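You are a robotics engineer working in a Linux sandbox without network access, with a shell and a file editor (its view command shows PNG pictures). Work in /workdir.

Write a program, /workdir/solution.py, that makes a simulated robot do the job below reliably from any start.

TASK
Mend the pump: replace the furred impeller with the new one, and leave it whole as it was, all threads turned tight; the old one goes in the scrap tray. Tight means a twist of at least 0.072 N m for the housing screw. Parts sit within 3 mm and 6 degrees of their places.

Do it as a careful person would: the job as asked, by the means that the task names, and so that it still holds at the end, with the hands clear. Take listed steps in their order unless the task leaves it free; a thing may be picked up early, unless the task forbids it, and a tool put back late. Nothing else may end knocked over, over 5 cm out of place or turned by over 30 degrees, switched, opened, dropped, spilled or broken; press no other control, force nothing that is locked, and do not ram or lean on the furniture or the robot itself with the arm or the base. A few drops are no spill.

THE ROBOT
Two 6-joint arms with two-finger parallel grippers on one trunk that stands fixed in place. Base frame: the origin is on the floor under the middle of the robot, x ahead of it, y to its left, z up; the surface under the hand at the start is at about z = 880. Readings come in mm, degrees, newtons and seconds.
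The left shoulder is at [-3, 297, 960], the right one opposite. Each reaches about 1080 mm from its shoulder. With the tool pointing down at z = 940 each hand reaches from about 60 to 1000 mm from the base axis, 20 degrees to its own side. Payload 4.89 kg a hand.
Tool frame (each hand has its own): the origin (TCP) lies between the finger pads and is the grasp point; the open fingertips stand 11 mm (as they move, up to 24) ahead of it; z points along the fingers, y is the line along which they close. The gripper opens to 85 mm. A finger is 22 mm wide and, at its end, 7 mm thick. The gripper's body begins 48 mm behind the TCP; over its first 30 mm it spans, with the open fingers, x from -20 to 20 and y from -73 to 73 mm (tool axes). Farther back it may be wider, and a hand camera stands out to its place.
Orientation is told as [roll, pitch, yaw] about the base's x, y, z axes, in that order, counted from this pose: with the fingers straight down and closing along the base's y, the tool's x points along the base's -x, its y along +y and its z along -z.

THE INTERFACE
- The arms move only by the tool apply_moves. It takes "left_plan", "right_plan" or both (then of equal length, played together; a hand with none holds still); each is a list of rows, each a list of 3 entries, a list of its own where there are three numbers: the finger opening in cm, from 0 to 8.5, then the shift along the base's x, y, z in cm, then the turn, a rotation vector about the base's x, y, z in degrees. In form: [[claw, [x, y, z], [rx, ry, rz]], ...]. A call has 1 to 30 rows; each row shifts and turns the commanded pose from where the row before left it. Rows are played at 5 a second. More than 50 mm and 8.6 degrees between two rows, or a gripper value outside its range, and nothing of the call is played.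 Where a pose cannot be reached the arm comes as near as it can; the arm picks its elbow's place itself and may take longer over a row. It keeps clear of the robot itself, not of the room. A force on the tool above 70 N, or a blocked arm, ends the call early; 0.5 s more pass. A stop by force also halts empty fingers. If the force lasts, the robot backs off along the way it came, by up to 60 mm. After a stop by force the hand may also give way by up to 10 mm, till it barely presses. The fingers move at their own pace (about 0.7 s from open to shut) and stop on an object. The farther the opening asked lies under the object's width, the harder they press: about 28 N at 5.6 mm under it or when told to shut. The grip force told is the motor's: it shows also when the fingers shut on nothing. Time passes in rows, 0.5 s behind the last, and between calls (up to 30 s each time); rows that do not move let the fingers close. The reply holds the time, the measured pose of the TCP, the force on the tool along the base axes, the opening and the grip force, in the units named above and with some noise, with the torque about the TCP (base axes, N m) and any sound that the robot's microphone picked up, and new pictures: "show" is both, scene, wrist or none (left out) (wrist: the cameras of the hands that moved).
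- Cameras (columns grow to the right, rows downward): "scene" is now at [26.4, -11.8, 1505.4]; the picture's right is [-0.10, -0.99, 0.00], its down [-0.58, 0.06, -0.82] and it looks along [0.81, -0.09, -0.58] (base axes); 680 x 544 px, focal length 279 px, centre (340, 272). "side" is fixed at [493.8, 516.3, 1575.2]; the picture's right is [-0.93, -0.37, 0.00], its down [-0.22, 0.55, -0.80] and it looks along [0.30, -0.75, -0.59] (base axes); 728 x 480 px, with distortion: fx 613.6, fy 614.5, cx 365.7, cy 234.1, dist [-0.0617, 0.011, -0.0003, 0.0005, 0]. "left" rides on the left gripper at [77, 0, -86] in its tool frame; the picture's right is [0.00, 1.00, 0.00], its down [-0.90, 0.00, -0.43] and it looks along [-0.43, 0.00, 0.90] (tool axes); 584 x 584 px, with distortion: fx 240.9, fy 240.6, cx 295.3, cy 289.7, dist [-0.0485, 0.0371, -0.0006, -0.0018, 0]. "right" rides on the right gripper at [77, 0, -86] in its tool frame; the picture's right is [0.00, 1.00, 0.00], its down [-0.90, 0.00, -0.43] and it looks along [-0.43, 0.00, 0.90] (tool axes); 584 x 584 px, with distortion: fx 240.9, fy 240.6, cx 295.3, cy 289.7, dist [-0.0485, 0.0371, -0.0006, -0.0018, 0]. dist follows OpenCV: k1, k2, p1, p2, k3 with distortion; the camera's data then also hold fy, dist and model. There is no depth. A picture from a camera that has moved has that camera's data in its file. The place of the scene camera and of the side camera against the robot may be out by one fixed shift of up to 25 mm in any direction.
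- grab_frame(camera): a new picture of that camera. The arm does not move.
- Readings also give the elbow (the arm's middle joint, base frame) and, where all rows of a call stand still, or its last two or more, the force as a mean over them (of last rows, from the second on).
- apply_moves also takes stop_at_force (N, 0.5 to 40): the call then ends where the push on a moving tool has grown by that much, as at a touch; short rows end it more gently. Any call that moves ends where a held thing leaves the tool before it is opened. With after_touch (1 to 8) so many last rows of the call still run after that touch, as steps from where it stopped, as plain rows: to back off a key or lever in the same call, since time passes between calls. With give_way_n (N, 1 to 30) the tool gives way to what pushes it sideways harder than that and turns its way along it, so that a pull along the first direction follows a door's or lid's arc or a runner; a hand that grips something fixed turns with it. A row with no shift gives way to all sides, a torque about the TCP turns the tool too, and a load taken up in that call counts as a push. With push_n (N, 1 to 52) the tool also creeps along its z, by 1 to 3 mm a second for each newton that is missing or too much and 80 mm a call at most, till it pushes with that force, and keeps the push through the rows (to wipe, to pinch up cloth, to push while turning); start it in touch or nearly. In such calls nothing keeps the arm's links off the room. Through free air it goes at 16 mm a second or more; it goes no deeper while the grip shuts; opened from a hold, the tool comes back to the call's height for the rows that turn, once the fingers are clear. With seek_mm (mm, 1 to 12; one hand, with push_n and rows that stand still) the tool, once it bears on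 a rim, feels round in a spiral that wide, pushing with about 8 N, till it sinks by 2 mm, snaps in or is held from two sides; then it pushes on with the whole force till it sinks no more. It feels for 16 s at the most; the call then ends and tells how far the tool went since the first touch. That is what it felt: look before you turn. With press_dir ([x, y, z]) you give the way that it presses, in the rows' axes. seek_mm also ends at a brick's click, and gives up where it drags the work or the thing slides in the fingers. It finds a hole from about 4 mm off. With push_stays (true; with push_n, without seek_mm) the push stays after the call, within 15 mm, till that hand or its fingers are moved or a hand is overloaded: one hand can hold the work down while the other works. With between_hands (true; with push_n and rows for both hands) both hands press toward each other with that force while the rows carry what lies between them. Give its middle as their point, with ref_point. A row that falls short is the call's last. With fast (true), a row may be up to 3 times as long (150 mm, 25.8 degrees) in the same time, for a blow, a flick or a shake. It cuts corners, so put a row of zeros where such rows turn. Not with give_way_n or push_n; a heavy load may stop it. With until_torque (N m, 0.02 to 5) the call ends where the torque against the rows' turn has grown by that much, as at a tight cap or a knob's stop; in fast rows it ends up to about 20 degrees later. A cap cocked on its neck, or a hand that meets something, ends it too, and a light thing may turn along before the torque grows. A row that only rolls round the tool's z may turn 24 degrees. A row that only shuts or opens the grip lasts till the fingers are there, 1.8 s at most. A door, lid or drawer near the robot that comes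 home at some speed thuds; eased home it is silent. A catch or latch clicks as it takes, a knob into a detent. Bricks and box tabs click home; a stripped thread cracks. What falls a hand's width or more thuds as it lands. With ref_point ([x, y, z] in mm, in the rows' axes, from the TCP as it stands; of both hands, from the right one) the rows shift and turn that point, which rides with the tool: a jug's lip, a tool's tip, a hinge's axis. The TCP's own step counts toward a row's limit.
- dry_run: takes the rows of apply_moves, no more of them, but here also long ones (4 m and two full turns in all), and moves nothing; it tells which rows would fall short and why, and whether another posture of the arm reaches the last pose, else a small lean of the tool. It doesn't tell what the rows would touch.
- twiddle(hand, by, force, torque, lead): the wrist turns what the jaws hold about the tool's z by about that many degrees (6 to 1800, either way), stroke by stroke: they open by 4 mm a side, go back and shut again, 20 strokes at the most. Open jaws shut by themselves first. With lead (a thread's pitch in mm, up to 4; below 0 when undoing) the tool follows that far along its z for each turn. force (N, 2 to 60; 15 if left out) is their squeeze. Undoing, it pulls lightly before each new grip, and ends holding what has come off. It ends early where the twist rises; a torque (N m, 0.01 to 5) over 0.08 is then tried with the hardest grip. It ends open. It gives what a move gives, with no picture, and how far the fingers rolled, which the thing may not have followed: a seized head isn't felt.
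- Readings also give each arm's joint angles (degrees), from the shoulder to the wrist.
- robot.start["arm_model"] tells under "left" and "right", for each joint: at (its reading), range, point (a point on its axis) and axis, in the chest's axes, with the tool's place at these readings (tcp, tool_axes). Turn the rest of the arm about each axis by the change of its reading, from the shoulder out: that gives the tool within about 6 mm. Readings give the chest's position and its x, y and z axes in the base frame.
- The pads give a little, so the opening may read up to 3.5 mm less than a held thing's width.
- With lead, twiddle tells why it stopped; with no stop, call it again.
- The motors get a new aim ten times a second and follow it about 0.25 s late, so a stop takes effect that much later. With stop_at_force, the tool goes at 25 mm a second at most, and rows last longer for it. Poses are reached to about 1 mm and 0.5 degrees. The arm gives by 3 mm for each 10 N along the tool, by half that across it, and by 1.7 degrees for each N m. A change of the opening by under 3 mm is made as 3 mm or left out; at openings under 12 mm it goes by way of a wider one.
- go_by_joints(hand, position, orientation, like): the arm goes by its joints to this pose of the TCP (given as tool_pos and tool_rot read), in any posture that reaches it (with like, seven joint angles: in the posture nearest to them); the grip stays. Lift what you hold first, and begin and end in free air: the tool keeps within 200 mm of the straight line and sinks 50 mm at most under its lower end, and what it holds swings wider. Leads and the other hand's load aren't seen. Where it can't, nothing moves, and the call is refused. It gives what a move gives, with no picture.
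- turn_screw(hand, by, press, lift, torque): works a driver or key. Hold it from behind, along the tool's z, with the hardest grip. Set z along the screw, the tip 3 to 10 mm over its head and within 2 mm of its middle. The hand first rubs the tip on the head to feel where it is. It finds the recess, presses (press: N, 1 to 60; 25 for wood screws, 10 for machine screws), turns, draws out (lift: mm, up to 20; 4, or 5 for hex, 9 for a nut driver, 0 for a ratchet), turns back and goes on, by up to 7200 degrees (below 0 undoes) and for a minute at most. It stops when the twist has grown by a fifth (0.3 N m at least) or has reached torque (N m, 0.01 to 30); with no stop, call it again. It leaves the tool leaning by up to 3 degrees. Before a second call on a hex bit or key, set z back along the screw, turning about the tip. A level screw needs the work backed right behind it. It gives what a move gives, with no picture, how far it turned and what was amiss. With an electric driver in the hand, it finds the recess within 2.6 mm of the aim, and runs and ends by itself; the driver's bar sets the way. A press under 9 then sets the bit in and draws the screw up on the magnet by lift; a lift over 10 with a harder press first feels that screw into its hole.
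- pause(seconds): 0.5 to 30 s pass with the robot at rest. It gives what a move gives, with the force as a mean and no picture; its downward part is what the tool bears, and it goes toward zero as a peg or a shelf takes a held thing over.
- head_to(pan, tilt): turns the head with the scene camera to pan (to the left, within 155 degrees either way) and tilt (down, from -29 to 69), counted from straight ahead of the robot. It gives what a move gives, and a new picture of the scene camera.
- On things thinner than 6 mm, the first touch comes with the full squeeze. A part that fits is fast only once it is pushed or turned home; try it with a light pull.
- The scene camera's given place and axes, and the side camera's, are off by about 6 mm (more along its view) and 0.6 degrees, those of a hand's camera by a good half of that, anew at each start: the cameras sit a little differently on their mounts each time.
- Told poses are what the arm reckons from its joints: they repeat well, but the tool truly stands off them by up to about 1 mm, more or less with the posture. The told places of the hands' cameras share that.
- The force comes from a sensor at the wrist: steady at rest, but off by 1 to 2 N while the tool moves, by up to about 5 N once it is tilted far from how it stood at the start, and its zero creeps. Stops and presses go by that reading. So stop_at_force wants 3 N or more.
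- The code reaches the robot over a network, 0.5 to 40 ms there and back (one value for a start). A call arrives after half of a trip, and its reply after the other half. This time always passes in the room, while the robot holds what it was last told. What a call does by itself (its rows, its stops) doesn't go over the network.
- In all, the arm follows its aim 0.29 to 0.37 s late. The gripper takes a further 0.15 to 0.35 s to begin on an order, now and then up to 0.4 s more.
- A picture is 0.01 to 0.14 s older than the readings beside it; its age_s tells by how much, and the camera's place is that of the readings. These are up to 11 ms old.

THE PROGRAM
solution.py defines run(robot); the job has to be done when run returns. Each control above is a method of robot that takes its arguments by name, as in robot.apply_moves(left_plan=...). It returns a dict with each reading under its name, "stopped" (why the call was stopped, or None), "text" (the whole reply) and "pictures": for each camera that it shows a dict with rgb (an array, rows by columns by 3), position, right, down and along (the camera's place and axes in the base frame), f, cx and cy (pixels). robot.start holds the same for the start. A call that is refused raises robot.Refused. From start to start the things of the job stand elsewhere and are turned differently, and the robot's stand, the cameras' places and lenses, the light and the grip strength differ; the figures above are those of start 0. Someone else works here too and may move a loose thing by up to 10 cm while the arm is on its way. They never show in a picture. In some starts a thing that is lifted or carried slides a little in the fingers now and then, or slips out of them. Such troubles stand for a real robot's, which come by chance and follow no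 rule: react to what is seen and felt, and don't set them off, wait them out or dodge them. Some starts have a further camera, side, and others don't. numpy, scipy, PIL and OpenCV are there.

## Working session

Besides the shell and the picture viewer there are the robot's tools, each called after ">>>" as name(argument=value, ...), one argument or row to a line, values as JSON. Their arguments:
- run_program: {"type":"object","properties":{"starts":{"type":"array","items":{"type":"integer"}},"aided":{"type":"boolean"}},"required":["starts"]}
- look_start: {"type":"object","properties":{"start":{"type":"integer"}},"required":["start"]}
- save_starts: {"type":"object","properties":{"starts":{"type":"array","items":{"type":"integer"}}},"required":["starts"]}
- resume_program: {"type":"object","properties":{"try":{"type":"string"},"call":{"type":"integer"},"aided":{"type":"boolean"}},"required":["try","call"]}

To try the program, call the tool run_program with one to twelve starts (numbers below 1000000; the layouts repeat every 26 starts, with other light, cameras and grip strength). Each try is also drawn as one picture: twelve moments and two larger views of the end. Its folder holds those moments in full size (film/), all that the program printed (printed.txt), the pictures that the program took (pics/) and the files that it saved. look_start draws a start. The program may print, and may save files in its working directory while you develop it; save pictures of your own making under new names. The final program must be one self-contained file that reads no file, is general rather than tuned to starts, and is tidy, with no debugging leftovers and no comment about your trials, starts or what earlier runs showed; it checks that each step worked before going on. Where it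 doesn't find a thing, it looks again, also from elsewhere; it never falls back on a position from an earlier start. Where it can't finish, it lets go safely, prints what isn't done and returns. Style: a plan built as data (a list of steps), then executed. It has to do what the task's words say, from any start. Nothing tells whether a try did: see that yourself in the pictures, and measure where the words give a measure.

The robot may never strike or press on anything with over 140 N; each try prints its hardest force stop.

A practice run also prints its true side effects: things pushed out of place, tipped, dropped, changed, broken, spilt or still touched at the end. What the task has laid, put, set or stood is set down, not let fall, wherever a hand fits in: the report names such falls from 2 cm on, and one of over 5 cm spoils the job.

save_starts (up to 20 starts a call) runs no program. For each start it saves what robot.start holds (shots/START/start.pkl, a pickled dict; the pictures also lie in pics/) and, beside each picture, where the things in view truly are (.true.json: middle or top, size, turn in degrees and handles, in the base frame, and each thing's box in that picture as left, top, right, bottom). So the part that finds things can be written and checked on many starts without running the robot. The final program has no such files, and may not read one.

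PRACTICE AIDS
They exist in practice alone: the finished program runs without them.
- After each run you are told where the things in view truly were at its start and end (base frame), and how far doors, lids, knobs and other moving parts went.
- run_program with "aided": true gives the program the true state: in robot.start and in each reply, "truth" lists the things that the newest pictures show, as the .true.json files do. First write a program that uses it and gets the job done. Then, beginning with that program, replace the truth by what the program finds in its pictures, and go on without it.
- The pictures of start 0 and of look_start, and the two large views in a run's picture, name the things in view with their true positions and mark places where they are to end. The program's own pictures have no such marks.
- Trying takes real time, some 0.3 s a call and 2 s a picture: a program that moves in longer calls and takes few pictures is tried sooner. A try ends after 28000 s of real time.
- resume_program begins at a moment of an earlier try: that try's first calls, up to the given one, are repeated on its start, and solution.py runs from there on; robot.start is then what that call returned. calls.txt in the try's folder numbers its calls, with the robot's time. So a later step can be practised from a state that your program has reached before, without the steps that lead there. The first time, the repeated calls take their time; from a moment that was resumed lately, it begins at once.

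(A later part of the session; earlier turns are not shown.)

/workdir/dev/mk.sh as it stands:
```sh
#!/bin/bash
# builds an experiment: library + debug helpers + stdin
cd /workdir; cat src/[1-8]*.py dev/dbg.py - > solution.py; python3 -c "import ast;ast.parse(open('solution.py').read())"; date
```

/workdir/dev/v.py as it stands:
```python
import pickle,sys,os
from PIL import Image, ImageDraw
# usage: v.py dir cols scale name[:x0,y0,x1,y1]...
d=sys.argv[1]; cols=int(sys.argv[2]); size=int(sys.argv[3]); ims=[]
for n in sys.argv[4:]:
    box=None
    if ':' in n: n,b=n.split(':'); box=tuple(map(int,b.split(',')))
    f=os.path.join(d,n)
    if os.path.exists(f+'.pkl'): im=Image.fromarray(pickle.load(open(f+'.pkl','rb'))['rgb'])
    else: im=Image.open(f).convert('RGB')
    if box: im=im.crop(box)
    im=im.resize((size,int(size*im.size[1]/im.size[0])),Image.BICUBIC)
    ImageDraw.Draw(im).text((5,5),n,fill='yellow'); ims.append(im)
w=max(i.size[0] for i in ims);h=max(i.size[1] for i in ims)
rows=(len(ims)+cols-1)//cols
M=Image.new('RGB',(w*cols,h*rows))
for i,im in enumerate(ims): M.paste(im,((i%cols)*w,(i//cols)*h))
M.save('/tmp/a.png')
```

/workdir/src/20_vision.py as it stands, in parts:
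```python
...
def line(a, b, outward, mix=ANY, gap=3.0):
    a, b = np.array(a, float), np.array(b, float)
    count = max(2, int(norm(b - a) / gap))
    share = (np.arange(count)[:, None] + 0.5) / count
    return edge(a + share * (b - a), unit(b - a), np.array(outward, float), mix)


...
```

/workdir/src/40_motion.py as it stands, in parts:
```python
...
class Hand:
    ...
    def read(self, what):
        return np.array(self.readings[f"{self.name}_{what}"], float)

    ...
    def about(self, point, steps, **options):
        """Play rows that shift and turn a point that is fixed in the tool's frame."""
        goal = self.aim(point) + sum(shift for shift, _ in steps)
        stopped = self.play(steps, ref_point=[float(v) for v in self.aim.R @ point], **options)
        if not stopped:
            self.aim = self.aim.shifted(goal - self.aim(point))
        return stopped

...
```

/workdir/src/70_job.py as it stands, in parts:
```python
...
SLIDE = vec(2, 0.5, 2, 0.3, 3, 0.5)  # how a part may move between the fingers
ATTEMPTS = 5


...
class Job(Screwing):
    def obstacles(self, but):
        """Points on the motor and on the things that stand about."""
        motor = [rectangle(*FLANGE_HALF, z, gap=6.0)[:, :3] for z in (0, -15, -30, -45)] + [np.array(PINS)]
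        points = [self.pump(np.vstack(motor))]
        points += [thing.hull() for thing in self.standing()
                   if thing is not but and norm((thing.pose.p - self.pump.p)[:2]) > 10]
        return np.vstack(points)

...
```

View /tmp/a.png

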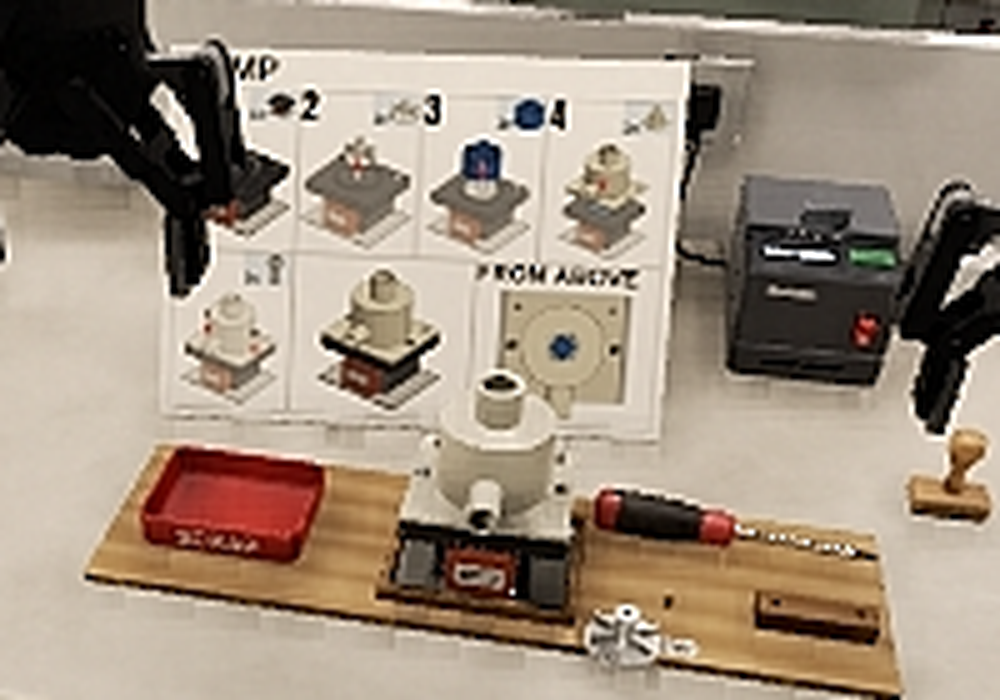

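```bash
cd /workdir && python3 - <<'E'
p='src/70_job.py'; s=open(p).read()
s=s.replace('''        """Points on the motor and on the things that stand about."""''','''        """Points on the motor, on the things that stand about, and on a fence behind the board."""''')
s=s.replace('''        points = [self.pump(np.vstack(motor))]
''','''        fence = [line((FENCE, -300, z), (FENCE, 300, z), X, gap=15.0)[:, :3] for z in range(0, 200, 20)]
        points = [self.pump(np.vstack(motor)), self.board(np.vstack(fence))]
''')
s=s.replace("ATTEMPTS = 5\n","FENCE = 150.0  # the hand keeps before this line behind the pump\nATTEMPTS = 5\n")
open(p,'w').write(s)
E
python3 dev/mock.py "[9,1]" | cut -c1-100; dev/mk.sh < /dev/null
```

```text
start 9
Done: the pump has its new impeller and both screws are tight.
   t 765 calls 354 pics 112 [5.6, 5.6] {'housing': [795.0, -20.0, 956.0], 'strainer': [795.0, -20.0,
start 1
Done: the pump has its new impeller and both screws are tight.
   t 725 calls 331 pics 108 [5.6, 5.6] {'housing': [795.0, 30.0, 956.0], 'strainer': [795.0, 30.0, 9
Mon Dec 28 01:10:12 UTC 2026
```

>>> run_program(
  starts=[0,1,3,4,9,21],
  aided=true,
)

```text
start 0: the program crashed; ended at 675 s after 318 calls; force stops 0; side effects: drainpump driver is still touched; picture: runs/018_start0/film.png
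truly, at the start (base frame, mm): new impeller middle [710.0, -297.0, 901.0], turned 110.0 degrees; pump housing middle [786.0, -120.0, 998.0], turned -90.0 degrees; housing screw middle [795.0, -72.0, 957.0], turned -90.0 degrees; housing screw middle [795.0, -168.0, 957.0], turned -90.0 degrees; drainpump scrap top [825.0, 3.0, 894.0], turned -179.0 degrees; cross screwdriver middle [855.0, -295.0, 905.0], turned -90.0 degrees; washed stamp middle [950.0, -460.0, 915.0], turned -90.0 degrees
truly, at the end (base frame, mm): new impeller middle [796.0, -120.0, 969.0], turned 129.0 degrees; strainer middle [796.0, -121.0, 981.0], turned -90.0 degrees; pump housing middle [649.0, -130.0, 922.0], turned -89.0 degrees; housing screw middle [657.0, -82.0, 888.0], turned 76.0 degrees; housing screw middle [658.0, -178.0, 888.0], turned -20.0 degrees; furred impeller middle [827.0, 6.0, 907.0], turned -89.0 degrees; drainpump scrap top [825.0, 3.0, 894.0], turned -179.0 degrees; cross screwdriver middle [593.0, 367.0, 1162.0], turned -177.0 degrees; pump motor middle [795.0, -120.0, 934.0], turned -90.0 degrees; drain pump job board middle [805.0, -120.0, 893.0], turned -90.0 degrees; scrap tray middle [825.0, 3.0, 904.0], turned -179.0 degrees; drain pump leaflet middle [1068.0, -64.0, 1013.0], turned -90.0 degrees; washed stamp middle [950.0, -460.0, 915.0], turned -90.0 degrees; ticket printer power switch middle [1105.0, -400.0, 944.0], turned to -0.0 degrees (shut 0.0, open 24.0)
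truly, parts that move: ticket printer power switch turns from 0 (shut) to 24 (open) degrees: -0 at the start, -0 to -0 on the way, -0 at the end; ticket printer print key slides from 0 (shut) to 3 (open) mm: -0 at the start, -0 to -0 on the way, -0 at the end; ticket printer lid turns from 0 (shut) to 95 (open) degrees: -0 at the start, -0 to -0 on the way, -0 at the end; tickets drawer slides from 0 (shut) to 390 (open) mm: 0 at the start, 0 to 0 on the way, 0 at the end
Trying to undo the right screw: row 1 steps farther than a row can; nothing moved.
[ WARN:0@769.922] global loadsave.cpp:1063 imwrite_ Unsupported depth image for selected encoder is fallbacked to CV_8U.
Trying to fit the strainer: the motor's face is not to be made out.
Traceback (most recent call last):
  File "solution.py", line 1484, in run
    execute(robot, Job(robot))
    ~~~~~~~^^^^^^^^^^^^^^^^^^^
  File "solution.py", line 1468, in execute
    log('TROUBLE', trouble, 't', job.readings['t']); tr(robot.grab_frame(camera='scene'), '')  #D
                                                     ~~^^^^^^^^^^^^^^^^^^^^^^^^^^^^^^^^^^^^^^
  File "solution.py", line 1502, in tr
    if any(n in t['name'] for n in names): log('    T', t['name'], t.get('centre'), t['yaw'], t.get('tilt'), t.get('foot_top_z'))
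                                                                                    ~^^^^^^^
KeyError: 'yaw'

start 1: the program crashed; ended at 348 s after 163 calls; force stops 0; side effects: drainpump driver is still touched; picture: runs/018_start1/film.png
truly, at the start (base frame, mm): new impeller middle [710.0, -114.0, 901.0], turned -84.0 degrees; strainer middle [795.0, 30.0, 981.0], turned -90.0 degrees; pump housing middle [786.0, 30.0, 998.0], turned -90.0 degrees; housing screw middle [795.0, 78.0, 957.0], turned -90.0 degrees; housing screw middle [795.0, -18.0, 957.0], turned -90.0 degrees; drainpump scrap top [805.0, 220.0, 894.0], turned -90.0 degrees; scrap tray middle [805.0, 220.0, 904.0], turned -90.0 degrees; pump motor middle [795.0, 30.0, 934.0], turned -90.0 degrees
truly, at the end (base frame, mm): new impeller middle [710.0, -114.0, 901.0], turned -84.0 degrees; strainer middle [795.0, 30.0, 981.0], turned -90.0 degrees; pump housing middle [786.0, 30.0, 998.0], turned -90.0 degrees; housing screw middle [795.0, 78.0, 962.0], turned 41.0 degrees; housing screw middle [795.0, -18.0, 962.0], turned 119.0 degrees; furred impeller middle [795.0, 30.0, 969.0], turned -90.0 degrees; drainpump scrap top [805.0, 220.0, 894.0], turned -90.0 degrees; cross screwdriver middle [780.0, -10.0, 1068.0], turned 5.0 degrees; pump motor middle [795.0, 30.0, 934.0], turned -90.0 degrees; drain pump job board middle [805.0, 30.0, 893.0], turned -90.0 degrees; scrap tray middle [805.0, 220.0, 904.0], turned -90.0 degrees; drain pump leaflet middle [1055.0, 117.0, 1013.0], turned -89.0 degrees; washed stamp middle [950.0, -310.0, 915.0], turned -90.0 degrees; ticket printer power switch middle [1104.0, -250.0, 944.0], turned to -0.0 degrees (shut 0.0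, open 24.0)
truly, parts that move: ticket printer power switch turns from 0 (shut) to 24 (open) degrees: -0 at the start, -0 to -0 on the way, -0 at the end; ticket printer print key slides from 0 (shut) to 3 (open) mm: -0 at the start, -0 to -0 on the way, -0 at the end; ticket printer lid turns from 0 (shut) to 95 (open) degrees: -0 at the start, -0 to -0 on the way, -0 at the end
Trying to undo the right screw: row 5 steps farther than a row can; nothing moved.
Traceback (most recent call last):
  File "solution.py", line 1484, in run
    execute(robot, Job(robot))
    ~~~~~~~^^^^^^^^^^^^^^^^^^^
  File "solution.py", line 1468, in execute
    log('TROUBLE', trouble, 't', job.readings['t']); tr(robot.grab_frame(camera='scene'), '')  #D
                                                     ~~^^^^^^^^^^^^^^^^^^^^^^^^^^^^^^^^^^^^^^
  File "solution.py", line 1502, in tr
    if any(n in t['name'] for n in names): log('    T', t['name'], t.get('centre'), t['yaw'], t.get('tilt'), t.get('foot_top_z'))
                                                                                    ~^^^^^^^
KeyError: 'yaw'

start 3: the program crashed; ended at 504 s after 219 calls; force stops 0; side effects: drainpump driver is still touched; picture: runs/018_start3/film.png
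truly, at the start (base frame, mm): new impeller middle [679.0, -21.0, 903.0], turned 174.0 degrees; pump housing middle [736.0, 80.0, 998.0], turned -90.0 degrees; housing screw middle [745.0, 128.0, 957.0], turned -90.0 degrees; drainpump scrap top [755.0, 270.0, 894.0], turned -90.0 degrees; cross screwdriver middle [805.0, -95.0, 905.0], turned -90.0 degrees; pump motor middle [745.0, 80.0, 934.0], turned -90.0 degrees; scrap tray middle [755.0, 270.0, 904.0], turned -90.0 degrees; drain pump job board middle [755.0, 80.0, 893.0], turned -90.0 degrees
truly, at the end (base frame, mm): new impeller middle [709.0, -18.0, 903.0], turned 174.0 degrees; strainer middle [617.0, 209.0, 905.0], turned -90.0 degrees; pump housing middle [599.0, 80.0, 922.0], turned -91.0 degrees; housing screw middle [608.0, 128.0, 888.0], turned -34.0 degrees; housing screw middle [607.0, 32.0, 888.0], turned -53.0 degrees; furred impeller middle [765.0, 255.0, 907.0], turned -92.0 degrees; drainpump scrap top [755.0, 270.0, 894.0], turned -90.0 degrees; cross screwdriver middle [594.0, -370.0, 1167.0], turned -180.0 degrees; pump motor middle [745.0, 80.0, 934.0], turned -90.0 degrees; drain pump job board middle [755.0, 80.0, 893.0], turned -90.0 degrees; scrap tray middle [755.0, 270.0, 904.0], turned -90.0 degrees; washed stamp middle [900.0, -260.0, 915.0], turned -90.0 degrees; drain pump leaflet middle [1011.0, 180.0, 1013.0], turned -83.0 degrees; ticket printer power switch middle [1054.0, -200.0, 944.0], turned to -0.0 degrees (shut 0.0, open 24.0)
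truly, parts that move: ticket printer power switch turns from 0 (shut) to 24 (open) degrees: -0 at the start, -0 to -0 on the way, -0 at the end; ticket printer print key slides from 0 (shut) to 3 (open) mm: -0 at the start, -0 to -0 on the way, -0 at the end; ticket printer lid turns from 0 (shut) to 95 (open) degrees: -0 at the start, -0 to -0 on the way, -0 at the end; tickets drawer slides from 0 (shut) to 390 (open) mm: 0 at the start, 0 to 0 on the way, 0 at the end
[ WARN:0@642.380] global loadsave.cpp:1063 imwrite_ Unsupported depth image for selected encoder is fallbacked to CV_8U.
Trying to fit the new impeller: the new impeller is no longer where it was seen.
Traceback (most recent call last):
  File "solution.py", line 1484, in run
    execute(robot, Job(robot))
    ~~~~~~~^^^^^^^^^^^^^^^^^^^
  File "solution.py", line 1468, in execute
    log('TROUBLE', trouble, 't', job.readings['t']); tr(robot.grab_frame(camera='scene'), '')  #D
                                                     ~~^^^^^^^^^^^^^^^^^^^^^^^^^^^^^^^^^^^^^^
  File "solution.py", line 1502, in tr
    if any(n in t['name'] for n in names): log('    T', t['name'], t.get('centre'), t['yaw'], t.get('tilt'), t.get('foot_top_z'))
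                                                                                    ~^^^^^^^
KeyError: 'yaw'

start 4: the program crashed; ended at 486 s after 239 calls; force stops 0; side effects: drainpump driver is still touched; picture: runs/018_start4/film.png
truly, at the start (base frame, mm): new impeller middle [776.0, -239.0, 903.0], turned 108.0 degrees; pump housing middle [836.0, -120.0, 998.0], turned -90.0 degrees; housing screw middle [845.0, -72.0, 957.0], turned -90.0 degrees; housing screw middle [845.0, -168.0, 957.0], turned -90.0 degrees; drainpump scrap top [855.0, 70.0, 894.0], turned -90.0 degrees
truly, at the end (base frame, mm): new impeller middle [776.0, -239.0, 903.0], turned 108.0 degrees; strainer middle [845.0, -120.0, 981.0], turned -90.0 degrees; pump housing middle [836.0, -120.0, 998.0], turned -90.0 degrees; housing screw middle [845.0, -72.0, 962.0], turned -108.0 degrees; housing screw middle [845.0, -168.0, 959.0], turned -25.0 degrees; furred impeller middle [845.0, -120.0, 969.0], turned -90.0 degrees; drainpump scrap top [855.0, 70.0, 894.0], turned -90.0 degrees; cross screwdriver middle [833.0, -172.0, 1066.0], turned 100.0 degrees; pump motor middle [845.0, -120.0, 934.0], turned -90.0 degrees; drain pump job board middle [855.0, -120.0, 893.0], turned -90.0 degrees; scrap tray middle [855.0, 70.0, 904.0], turned -90.0 degrees; drain pump leaflet middle [1099.0, -25.0, 1013.0], turned -94.0 degrees; washed stamp middle [1000.0, -460.0, 915.0], turned -90.0 degrees; ticket printer power switch middle [1154.0, -400.0, 944.0], turned to -0.0 degrees (shut 0.0, open 24.0); ticket printer print key middle [1195.0, -398.0, 992.0], slid to -0.0 (shut 0.0, open 3.0)
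truly, parts that move: ticket printer power switch turns from 0 (shut) to 24 (open) degrees: -0 at the start, -0 to -0 on the way, -0 at the end; ticket printer print key slides from 0 (shut) to 3 (open) mm: -0 at the start, -0 to -0 on the way, -0 at the end; ticket printer lid turns from 0 (shut) to 95 (open) degrees: -0 at the start, -0 to -0 on the way, -0 at the end
Trying to undo the left screw: the screw does not come up.
Trying to undo the left screw: row 5 steps farther than a row can; nothing moved.
Trying to undo the right screw: row 5 steps farther than a row can; nothing moved.
Traceback (most recent call last):
  File "solution.py", line 1484, in run
    execute(robot, Job(robot))
    ~~~~~~~^^^^^^^^^^^^^^^^^^^
  File "solution.py", line 1468, in execute
    log('TROUBLE', trouble, 't', job.readings['t']); tr(robot.grab_frame(camera='scene'), '')  #D
                                                     ~~^^^^^^^^^^^^^^^^^^^^^^^^^^^^^^^^^^^^^^
  File "solution.py", line 1502, in tr
    if any(n in t['name'] for n in names): log('    T', t['name'], t.get('centre'), t['yaw'], t.get('tilt'), t.get('foot_top_z'))
                                                                                    ~^^^^^^^
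KeyError: 'yaw'

start 9: the program crashed; ended at 386 s after 175 calls; force stops 0; side effects: drainpump driver is still touched; picture: runs/018_start9/film.png
truly, at the start (base frame, mm): new impeller middle [775.0, -150.0, 903.0], turned -90.0 degrees; strainer middle [795.0, -20.0, 981.0], turned -90.0 degrees; pump housing middle [786.0, -20.0, 998.0], turned -90.0 degrees; housing screw middle [795.0, 28.0, 957.0], turned -90.0 degrees; housing screw middle [795.0, -68.0, 957.0], turned -90.0 degrees; drainpump scrap top [841.0, 103.0, 894.0], turned -180.0 degrees; cross screwdriver middle [855.0, -195.0, 905.0], turned -90.0 degrees; pump motor middle [795.0, -20.0, 934.0], turned -90.0 degrees; scrap tray middle [841.0, 103.0, 904.0], turned -180.0 degrees
truly, at the end (base frame, mm): new impeller middle [775.0, -150.0, 903.0], turned -90.0 degrees; strainer middle [795.0, -20.0, 981.0], turned -90.0 degrees; pump housing middle [786.0, -20.0, 998.0], turned -90.0 degrees; housing screw middle [795.0, 28.0, 962.0], turned -9.0 degrees; housing screw middle [795.0, -68.0, 961.0], turned 163.0 degrees; furred impeller middle [795.0, -20.0, 969.0], turned -90.0 degrees; drainpump scrap top [841.0, 103.0, 894.0], turned -180.0 degrees; cross screwdriver middle [792.0, -63.0, 1071.0], turned 155.0 degrees; pump motor middle [795.0, -20.0, 934.0], turned -90.0 degrees; drain pump job board middle [805.0, -20.0, 893.0], turned -90.0 degrees; scrap tray middle [841.0, 103.0, 904.0], turned -180.0 degrees; drain pump leaflet middle [1060.0, 94.0, 1013.0], turned -94.0 degrees; washed stamp middle [950.0, -360.0, 915.0], turned -90.0 degrees; ticket printer power switch middle [1104.0, -300.0, 944.0], turned to -0.0 degrees (shut 0.0, open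 24.0); ticket printer print key middle [1145.0, -298.0, 992.0], slid to -0.0 (shut 0.0, open 3.0)
truly, parts that move: ticket printer power switch turns from 0 (shut) to 24 (open) degrees: -0 at the start, -0 to -0 on the way, -0 at the end; ticket printer print key slides from 0 (shut) to 3 (open) mm: -0 at the start, -0 to -0 on the way, -0 at the end; ticket printer lid turns from 0 (shut) to 95 (open) degrees: -0 at the start, -0 to -0 on the way, -0 at the end
Trying to undo the right screw: row 1 steps farther than a row can; nothing moved.
Trying to undo the right screw: row 5 steps farther than a row can; nothing moved.
Traceback (most recent call last):
  File "solution.py", line 1484, in run
    execute(robot, Job(robot))
    ~~~~~~~^^^^^^^^^^^^^^^^^^^
  File "solution.py", line 1468, in execute
    log('TROUBLE', trouble, 't', job.readings['t']); tr(robot.grab_frame(camera='scene'), '')  #D
                                                     ~~^^^^^^^^^^^^^^^^^^^^^^^^^^^^^^^^^^^^^^
  File "solution.py", line 1502, in tr
    if any(n in t['name'] for n in names): log('    T', t['name'], t.get('centre'), t['yaw'], t.get('tilt'), t.get('foot_top_z'))
                                                                                    ~^^^^^^^
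KeyError: 'yaw'

start 21: the program ran to its end; ended at 237 s after 120 calls; force stops 4, the hardest at 97 N; side effects: none; picture: runs/018_start21/film.png
truly, at the start (base frame, mm): new impeller middle [775.0, -150.0, 903.0], turned -90.0 degrees; strainer middle [795.0, -20.0, 981.0], turned -90.0 degrees; pump housing middle [786.0, -20.0, 998.0], turned -90.0 degrees; housing screw middle [795.0, 28.0, 957.0], turned -90.0 degrees; housing screw middle [795.0, -68.0, 957.0], turned -90.0 degrees; furred impeller middle [795.0, -20.0, 969.0], turned -90.0 degrees; drainpump scrap top [787.0, 125.0, 894.0], turned 161.0 degrees; pump motor middle [795.0, -20.0, 934.0], turned -90.0 degrees; cross screwdriver middle [855.0, -195.0, 905.0], turned -90.0 degrees; drain pump job board middle [805.0, -20.0, 893.0], turned -90.0 degrees; scrap tray middle [787.0, 125.0, 904.0], turned 161.0 degrees
truly, at the end (base frame, mm): new impeller middle [775.0, -150.0, 903.0], turned -90.0 degrees; strainer middle [795.0, -20.0, 981.0], turned -90.0 degrees; pump housing middle [786.0, -20.0, 998.0], turned -90.0 degrees; housing screw middle [796.0, 29.0, 962.0], turned 170.0 degrees; housing screw middle [796.0, -68.0, 957.0], turned -90.0 degrees; furred impeller middle [795.0, -20.0, 969.0], turned -90.0 degrees; drainpump scrap top [787.0, 125.0, 894.0], turned 161.0 degrees; cross screwdriver middle [764.0, 5.0, 1062.0], turned 25.0 degrees; scrap tray middle [787.0, 125.0, 904.0], turned 161.0 degrees; washed stamp middle [950.0, -360.0, 915.0], turned -90.0 degrees
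truly, parts that move: ticket printer power switch turns from 0 (shut) to 24 (open) degrees: -0 at the start, -0 to -0 on the way, -0 at the end; ticket printer lid turns from 0 (shut) to 95 (open) degrees: -0 at the start, -0 to -0 on the way, -0 at the end
Trying to undo the left screw: the screwdriver has slipped out of the right hand.
Trying to undo the left screw: the right hand was stopped on its way: stopped in row 12 (right hand): the force on the tool passed its limit at 72 N (the readings are from after the stop); the commanded pose is now the measured one.
Trying to undo the left screw: the right hand fell short of its goal.
Trying to undo the left screw: the right hand was stopped on its way: stopped in row 2 (right hand): the force on the tool passed its limit at 97 N (the readings are from after the stop); the commanded pose is now the measured one.
Trying to undo the left screw: the right hand was stopped on its way: stopped in row 3 (right hand): the force on the tool passed its limit at 75 N (the readings are from after the stop); the commanded pose is now the measured one.
Not done: undo the left screw; undo the right screw; take off the housing; take off the strainer; put the furred impeller in the scrap tray; fit the new impeller; fit the strainer; fit the housing; tighten the left screw; tighten the right screw; put the screwdriver back; clear the hands.
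```

```bash
cd /workdir; sed -i "s/t.get('centre'), t\['yaw'\]/t.get('centre'), t.get('yaw')/" dev/dbg.py; grep -v "^  pic" runs/018_start21/log.txt | cut -c1-220 | head -120
```

```text
STEP find the pump t 0.0
board [803.35 -18.96 906.45] -0.43 0.95
STEP calibrate the helper's camera t 3.0
calib left [-4.  0.  0.] [-0.1  -2.95  0.66  0.02 -0.23  0.11 -4.26 -1.93 -0.42 -0.05  0.   -0.1   0.03  0.51  0.    0.    0.   -0.02] [0.86 0.91 0.81 0.78 0.93 0.96 0.88 0.85 1.  ]
STEP calibrate the main hand's camera t 16.9
calib right [-4.  0.  0.] [-1.08 -0.07  4.76 -0.32  0.08 -0.19  3.74  0.78 -0.04 -0.02 -0.05 -0.42  0.32  0.04  0.    0.    0.   -0.02] [0.92 0.97 0.99 0.75 0.86 1.   0.88 0.89 1.  ]
STEP note the places t 29.8
STEP undo the left screw t 29.8
      fit screwdriver [855.53 -92.57 907.  ] -0.4 93.1 share 0.88 hue 0.37
      fit screwdriver [855.36 -92.69 908.03] -0.5 93.5 share 0.63 hue 0.38
grip t 45.0 right [854.9, -135.1, 917.8] [0.2, -3.3, 89.5] F [0.2, 0.1, 0.4] T [-0.02, 0.0, 0.0] op 33.7 25.4 J 44.5 -79.8 
held right [-41.59   0.24  12.74] [162.9   -1.26  13.61] moved [ 0.18 -0.98  0.84] 0.59
closing -60.17
grip t 65.4 left [650.1, 5.4, 1111.1] [-60.0, -0.7, 0.2] F [0.2, 0.3, 1.1] T [0.0, 0.01, -0.27] op 27.2 26.0 J 91.9 13.8 
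held left [-86.45  -1.09   5.57] [118.04   0.39   5.54] moved [-0.19  0.03  0.11] 0.6
closing -150.06
grip t 89.3 right [649.7, -33.7, 1143.7] [26.6, 37.4, -50.8] F [-2.0, 1.0, 0.3] T [-0.12, -0.16, -0.2] op 29.6 25.7 J 82.0 71.0 
held right [ -0.34  -0.49 -38.99] [  1.76   0.28 165.5 ] moved [ 0.81 -0.27  0.31] 0.61
      in hand screwdriver [ 0.    0.05  0.52  0.07 -0.4   0.  ] 0.64
      in hand screwdriver [ 0.   -0.03 -0.42 -0.16  0.37  0.  ] 0.89
      pump [-0.13 -0.14  0.  ] 0.11 0.9 tip [  2.76   0.67 165.06]
      in hand screwdriver [ 0.    0.    0.19 -0.19 -0.24  0.  ] 0.43
      pump [ 0.09 -0.42  0.  ] 0.05 0.68 tip [  2.11   1.18 165.26]
   STOP right 115.4 stopped in row 11 (right hand): the force on the tool changed by as much as was asked; the commanded pose now lies on the row's line, as far along as 
contact [1.19 0.73 8.13]
  stroke 119.8 [ 0.71 -0.41  7.5 ] [ 0.3 -0.1  8.6] -0.02 29.2
      in hand screwdriver [ 0.   -0.17 -0.16 -0.14  0.05  0.  ] 0.51
      pump [-0.01  0.28  0.  ] 0.03 0.63 tip [  2.24   1.39 165.09]
  stroke 129.4 [-0.06 -0.78  8.16] [-0.2 -1.3  6.6] 0.01 29.2
      in hand screwdriver [ 0.   -0.23  0.01 -0.15 -0.15  0.  ] 0.61
      pump [-0.01  0.1   0.  ] 0.03 0.67 tip [  1.85   1.57 165.11]
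  stroke 137.9 [ 0.08 -0.8   8.77] [-0.3 -0.5  7.8] -0.04 29.2
      in hand screwdriver [ 0.   -0.09 -0.53 -0.04  0.06  0.  ] 0.49
      pump [ 0.36 -0.17  0.  ] 0.02 0.63 tip [  2.01   1.58 164.57]
  stroke 146.3 [-0.06 -0.89  9.53] [-0.8 -0.8  8. ] 0.01 29.2
      in hand screwdriver [ 0.   -0.09 -0.14 -0.07  0.05  0.  ] 0.55
      pump [-0.37  0.02  0.  ] 0.02 0.66 tip [  2.16   1.69 164.42]
  stroke 158.3 [-0.14 -0.84 10.32] [ 0.4 -1.4  7. ] -0.01 29.2
      in hand screwdriver [ 0.   -0.04  0.31 -0.04  0.1   0.  ] 0.65
      pump [0.29 0.06 0.  ] 0.05 0.64 tip [  2.41   1.74 164.73]
  stroke 170.3 [ 0.18 -0.76 10.77] [ 0.5 -0.9  5.6] -0.02 29.2
      in hand screwdriver [ 0.   -0.04 -0.38 -0.01  0.07  0.  ] 0.54
      pump [-0.23 -0.04  0.  ] 0.07 0.64 tip [  2.59   1.73 164.35]
  stroke 178.7 [-0.12 -1.1  11.62] [ 0.1 -0.9  8.5] 0.0 29.2
      in hand screwdriver [ 0.    0.01 -0.03 -0.14 -0.06  0.  ] 0.53
      pump [-0.03  0.25  0.  ] 0.04 0.66 tip [  2.43   2.11 164.32]
  stroke 188.4 [-0.2  -1.48 12.25] [ 0.4 -1.   7.3] -0.01 29.2
      in hand screwdriver [ 0.   -0.01 -0.08  0.07  0.01  0.  ] 0.54
      pump [ 0.19 -0.05  0.  ] 0.04 0.63 tip [  2.46   1.91 164.24]
  stroke 199.2 [-0.68 -0.67 12.36] [ 0.5 -1.   5. ] -0.01 29.2
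      in hand screwdriver [ 0.    0.07 -2.99 -0.02  0.41  0.  ] 0.59
      pump [0.02 0.08 0.  ] 0.08 0.65 tip [  3.55   2.04 161.22]
   STOP right 209.0 stopped in row 11 (right hand): the held thing left the tool; the commanded pose is now the measured one
    T housing screw [795.0, 28.0, 962.0] 149.0 0 [954.0, 970.0]
    T housing screw [795.0, -68.0, 957.0] -89.0 0 [949.0, 965.0]
TROUBLE the screwdriver has slipped out of the right hand t 214.7
    T new impeller [775.0, -150.0, 903.0] -90.0 0 [890.0, 917.0]
    T strainer [795.0, -20.0, 981.0] -89.0 0 [956.0, 1006.0]
    T pump housing [786.0, -20.0, 998.0] -89.0 0 [956.0, 1040.0]
    T housing screw [795.0, 28.0, 962.0] 149.0 0 [954.0, 970.0]
    T housing screw [795.0, -68.0, 957.0] -89.0 0 [949.0, 965.0]
    T furred impeller [795.0, -20.0, 969.0] -89.0 0 [956.0, 983.0]
    T drainpump scrap None 161.0 None None
    T cross screwdriver [766.0, 10.0, 1064.0] 24.0 103 [960.0, 1168.0]
    T pump motor [795.0, -20.0, 934.0] -89.0 0 [890.0, 978.0]
    T scrap tray [787.0, 125.0, 904.0] 161.0 0 [890.0, 918.0]
    T drain pump job board [805.0, -20.0, 893.0] -90.0 0 [880.0, 906.0]
STEP undo the left screw t 220.5
   STOP right 225.4 stopped in row 12 (right hand): the force on the tool passed its limit at 72 N (the readings are from after the stop); the commanded pose is now the m
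TROUBLE the right hand was stopped on its way: stopped in row 12 (right hand): the force on the tool passed its limit at 72 N (the readings are from after the stop); the commanded pose is now the measured one t 225.4
    T new impeller [775.0, -150.0, 903.0] -90.0 0 [890.0, 917.0]
    T strainer [795.0, -20.0, 981.0] -90.0 0 [956.0, 1006.0]
    T pump housing [786.0, -20.0, 998.0] -89.0 0 [956.0, 1040.0]
    T housing screw [795.0, 28.0, 962.0] 162.0 5 [954.0, 970.0]
    T housing screw [796.0, -68.0, 957.0] -89.0 0 [949.0, 965.0]
    T furred impeller [795.0, -20.0, 969.0] -90.0 0 [956.0, 983.0]
    T drainpump scrap None 161.0 None None
    T cross screwdriver [765.0, 28.0, 1065.0] -19.0 93 [962.0, 1169.0]
    T pump motor [795.0, -20.0, 934.0] -89.0 0 [890.0, 978.0]
    T scrap tray [787.0, 125.0, 904.0] 161.0 0 [890.0, 918.0]
    T drain pump job board [805.0, -20.0, 893.0] -90.0 0 [880.0, 906.0]
    T drain pump leaflet [1054.0, 55.0, 1013.0] -87.0 0 [880.0, 1145.0]
STEP undo the left screw t 228.6
TROUBLE the right hand fell short of its goal t 231.2
    T new impeller [775.0, -150.0, 903.0] -90.0 0 [890.0, 917.0]
    T strainer [795.0, -20.0, 981.0] -90.0 0 [956.0, 1006.0]
    T pump housing [786.0, -20.0, 998.0] -90.0 0 [956.0, 1040.0]
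    T housing screw [795.0, 28.0, 962.0] 162.0 6 [953.0, 970.0]
    T housing screw [796.0, -68.0, 957.0] -89.0 0 [949.0, 965.0]
    T furred impeller [795.0, -20.0, 969.0] -90.0 0 [956.0, 983.0]
    T drainpump scrap None 161.0 None None
    T cross screwdriver [764.0, 27.0, 1064.0] -17.0 93 [961.0, 1168.0]
    T pump motor [795.0, -20.0, 934.0] -90.0 0 [890.0, 978.0]
    T scrap tray [787.0, 125.0, 904.0] 161.0 0 [890.0, 918.0]
    T drain pump job board [805.0, -20.0, 893.0] -90.0 0 [880.0, 906.0]
    T drain pump leaflet [1054.0, 55.0, 1013.0] -87.0 0 [880.0, 1145.0]
STEP undo the left screw t 231.2
   STOP right 232.1 stopped in row 2 (right hand): the force on the tool passed its limit at 97 N (the readings are from after the stop); the commanded pose is now the me
TROUBLE the right hand was stopped on its way: stopped in row 2 (right hand): the force on the tool passed its limit at 97 N (the readings are from after the stop); the commanded pose is now the measured one t 232.1
    T new impeller [775.0, -150.0, 903.0] -90.0 0 [890.0, 917.0]
    T strainer [795.0, -20.0, 981.0] -90.0 0 [956.0, 1006.0]
    T pump housing [786.0, -20.0, 998.0] -90.0 0 [956.0, 1040.0]
    T housing screw [795.0, 27.0, 962.0] 162.0 6 [953.0, 970.0]
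    T housing screw [796.0, -68.0, 957.0] -90.0 0 [949.0, 965.0]
    T furred impeller [795.0, -20.0, 969.0] -90.0 0 [956.0, 983.0]
    T drainpump scrap None 161.0 None None
    T cross screwdriver [764.0, 27.0, 1065.0] -17.0 93 [961.0, 1168.0]
    T pump motor [795.0, -20.0, 934.0] -90.0 0 [890.0, 978.0]
    T scrap tray [787.0, 125.0, 904.0] 161.0 0 [890.0, 918.0]
    T drain pump job board [805.0, -20.0, 893.0] -90.0 0 [880.0, 906.0]
    T drain pump leaflet [1054.0, 55.0, 1013.0] -87.0 0 [880.0, 1145.0]
STEP undo the left screw t 232.1
   STOP right 233.4 stopped in row 3 (right hand): the force on the tool passed its limit at 75 N (the readings are from after the stop); the commanded pose is now the me
TROUBLE the right hand was stopped on its way: stopped in row 3 (right hand): the force on the tool passed its limit at 75 N (the readings are from after the stop); the commanded pose is now the measured one t 233.4
    T new impeller [775.0, -150.0, 903.0] -90.0 0 [890.0, 917.0]
    T strainer [795.0, -20.0, 981.0] -90.0 0 [956.0, 1006.0]
    T pump housing [786.0, -20.0, 998.0] -90.0 0 [956.0, 1040.0]
    T housing screw [796.0, 28.0, 962.0] 162.0 5 [954.0, 970.0]
    T housing screw [796.0, -68.0, 957.0] -90.0 0 [949.0, 965.0]
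    T furred impeller [795.0, -20.0, 969.0] -90.0 0 [956.0, 983.0]
```

View /workdir/runs/018_start21/film.png

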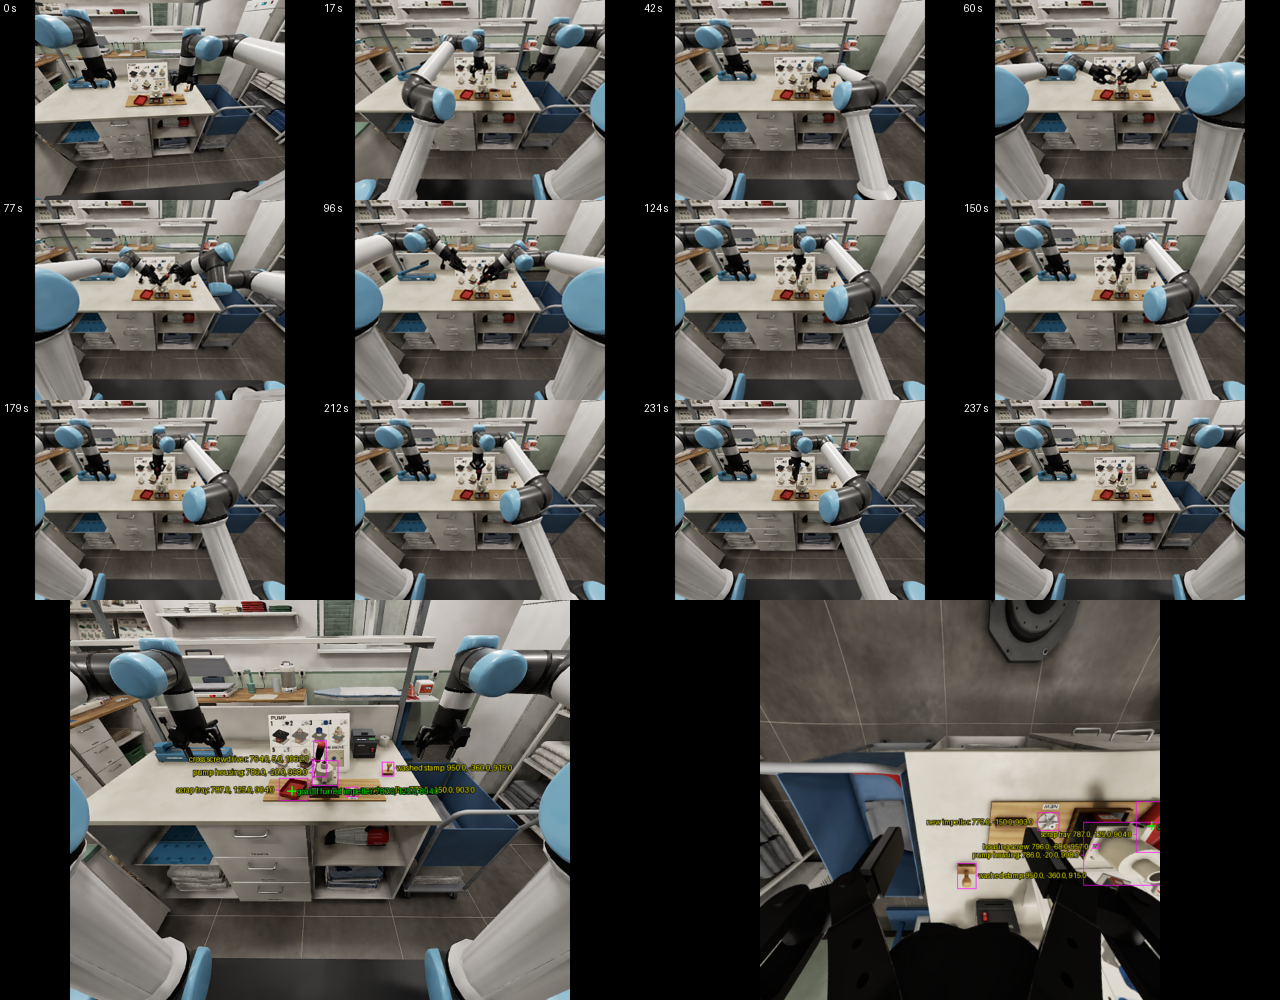

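```bash
cd /workdir && grep -n "" runs/018_start21/calls.txt | sed -n 88,112p | cut -c1-200; grep "^  pic" runs/018_start21/log.txt | tail -2; python3 dev/v.py runs/018_start21 4 400 v024:140,150,440,450 v025:140,150,440,450 v026:140,150,440,450 $(ls runs/018_start21/pics/*scene.png | sed -n 3p | sed 's#runs/018_start21/##'):240,170,400,330; ls runs/018_start21/pics/*scene.png
```

```text
88:88 185.2 s apply_moves
89:89 188.4 s apply_moves
90:90 192.4 s apply_moves
91:91 193.6 s apply_moves
92:92 194.8 s apply_moves
93:93 196.0 s apply_moves
94:94 199.2 s apply_moves
95:95 203.2 s apply_moves
96:96 204.4 s apply_moves
97:97 205.6 s apply_moves
98:98 209.0 s apply_moves
99:99 211.8 s apply_moves
100:100 214.7 s apply_moves
101:101 214.7 s grab_frame
102:102 214.8 s grab_frame
103:103 216.0 s apply_moves
104:104 217.8 s apply_moves
105:105 219.2 s apply_moves
106:106 220.5 s apply_moves
107:107 221.5 s apply_moves
108:108 225.4 s apply_moves
109:109 225.4 s grab_frame
110:110 226.6 s apply_moves
111:111 228.6 s apply_moves
112:112 229.8 s apply_moves
  pic 24 right
  pic 25 right
runs/018_start21/pics/000_scene.png
runs/018_start21/pics/003_scene.png
runs/018_start21/pics/129_scene.png
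runs/018_start21/pics/130_scene.png
runs/018_start21/pics/137_scene.png
runs/018_start21/pics/142_scene.png
runs/018_start21/pics/144_scene.png
runs/018_start21/pics/146_scene.pngTraceback (most recent call last):
  File "/workdir/dev/v.py", line 10, in <module>
    else: im=Image.open(f).convert('RGB')
             ~~~~~~~~~~^^^
    fp = builtins.open(filename, "rb")
FileNotFoundError: [Errno 2] No such file or directory: 'runs/018_start21/v026'
```

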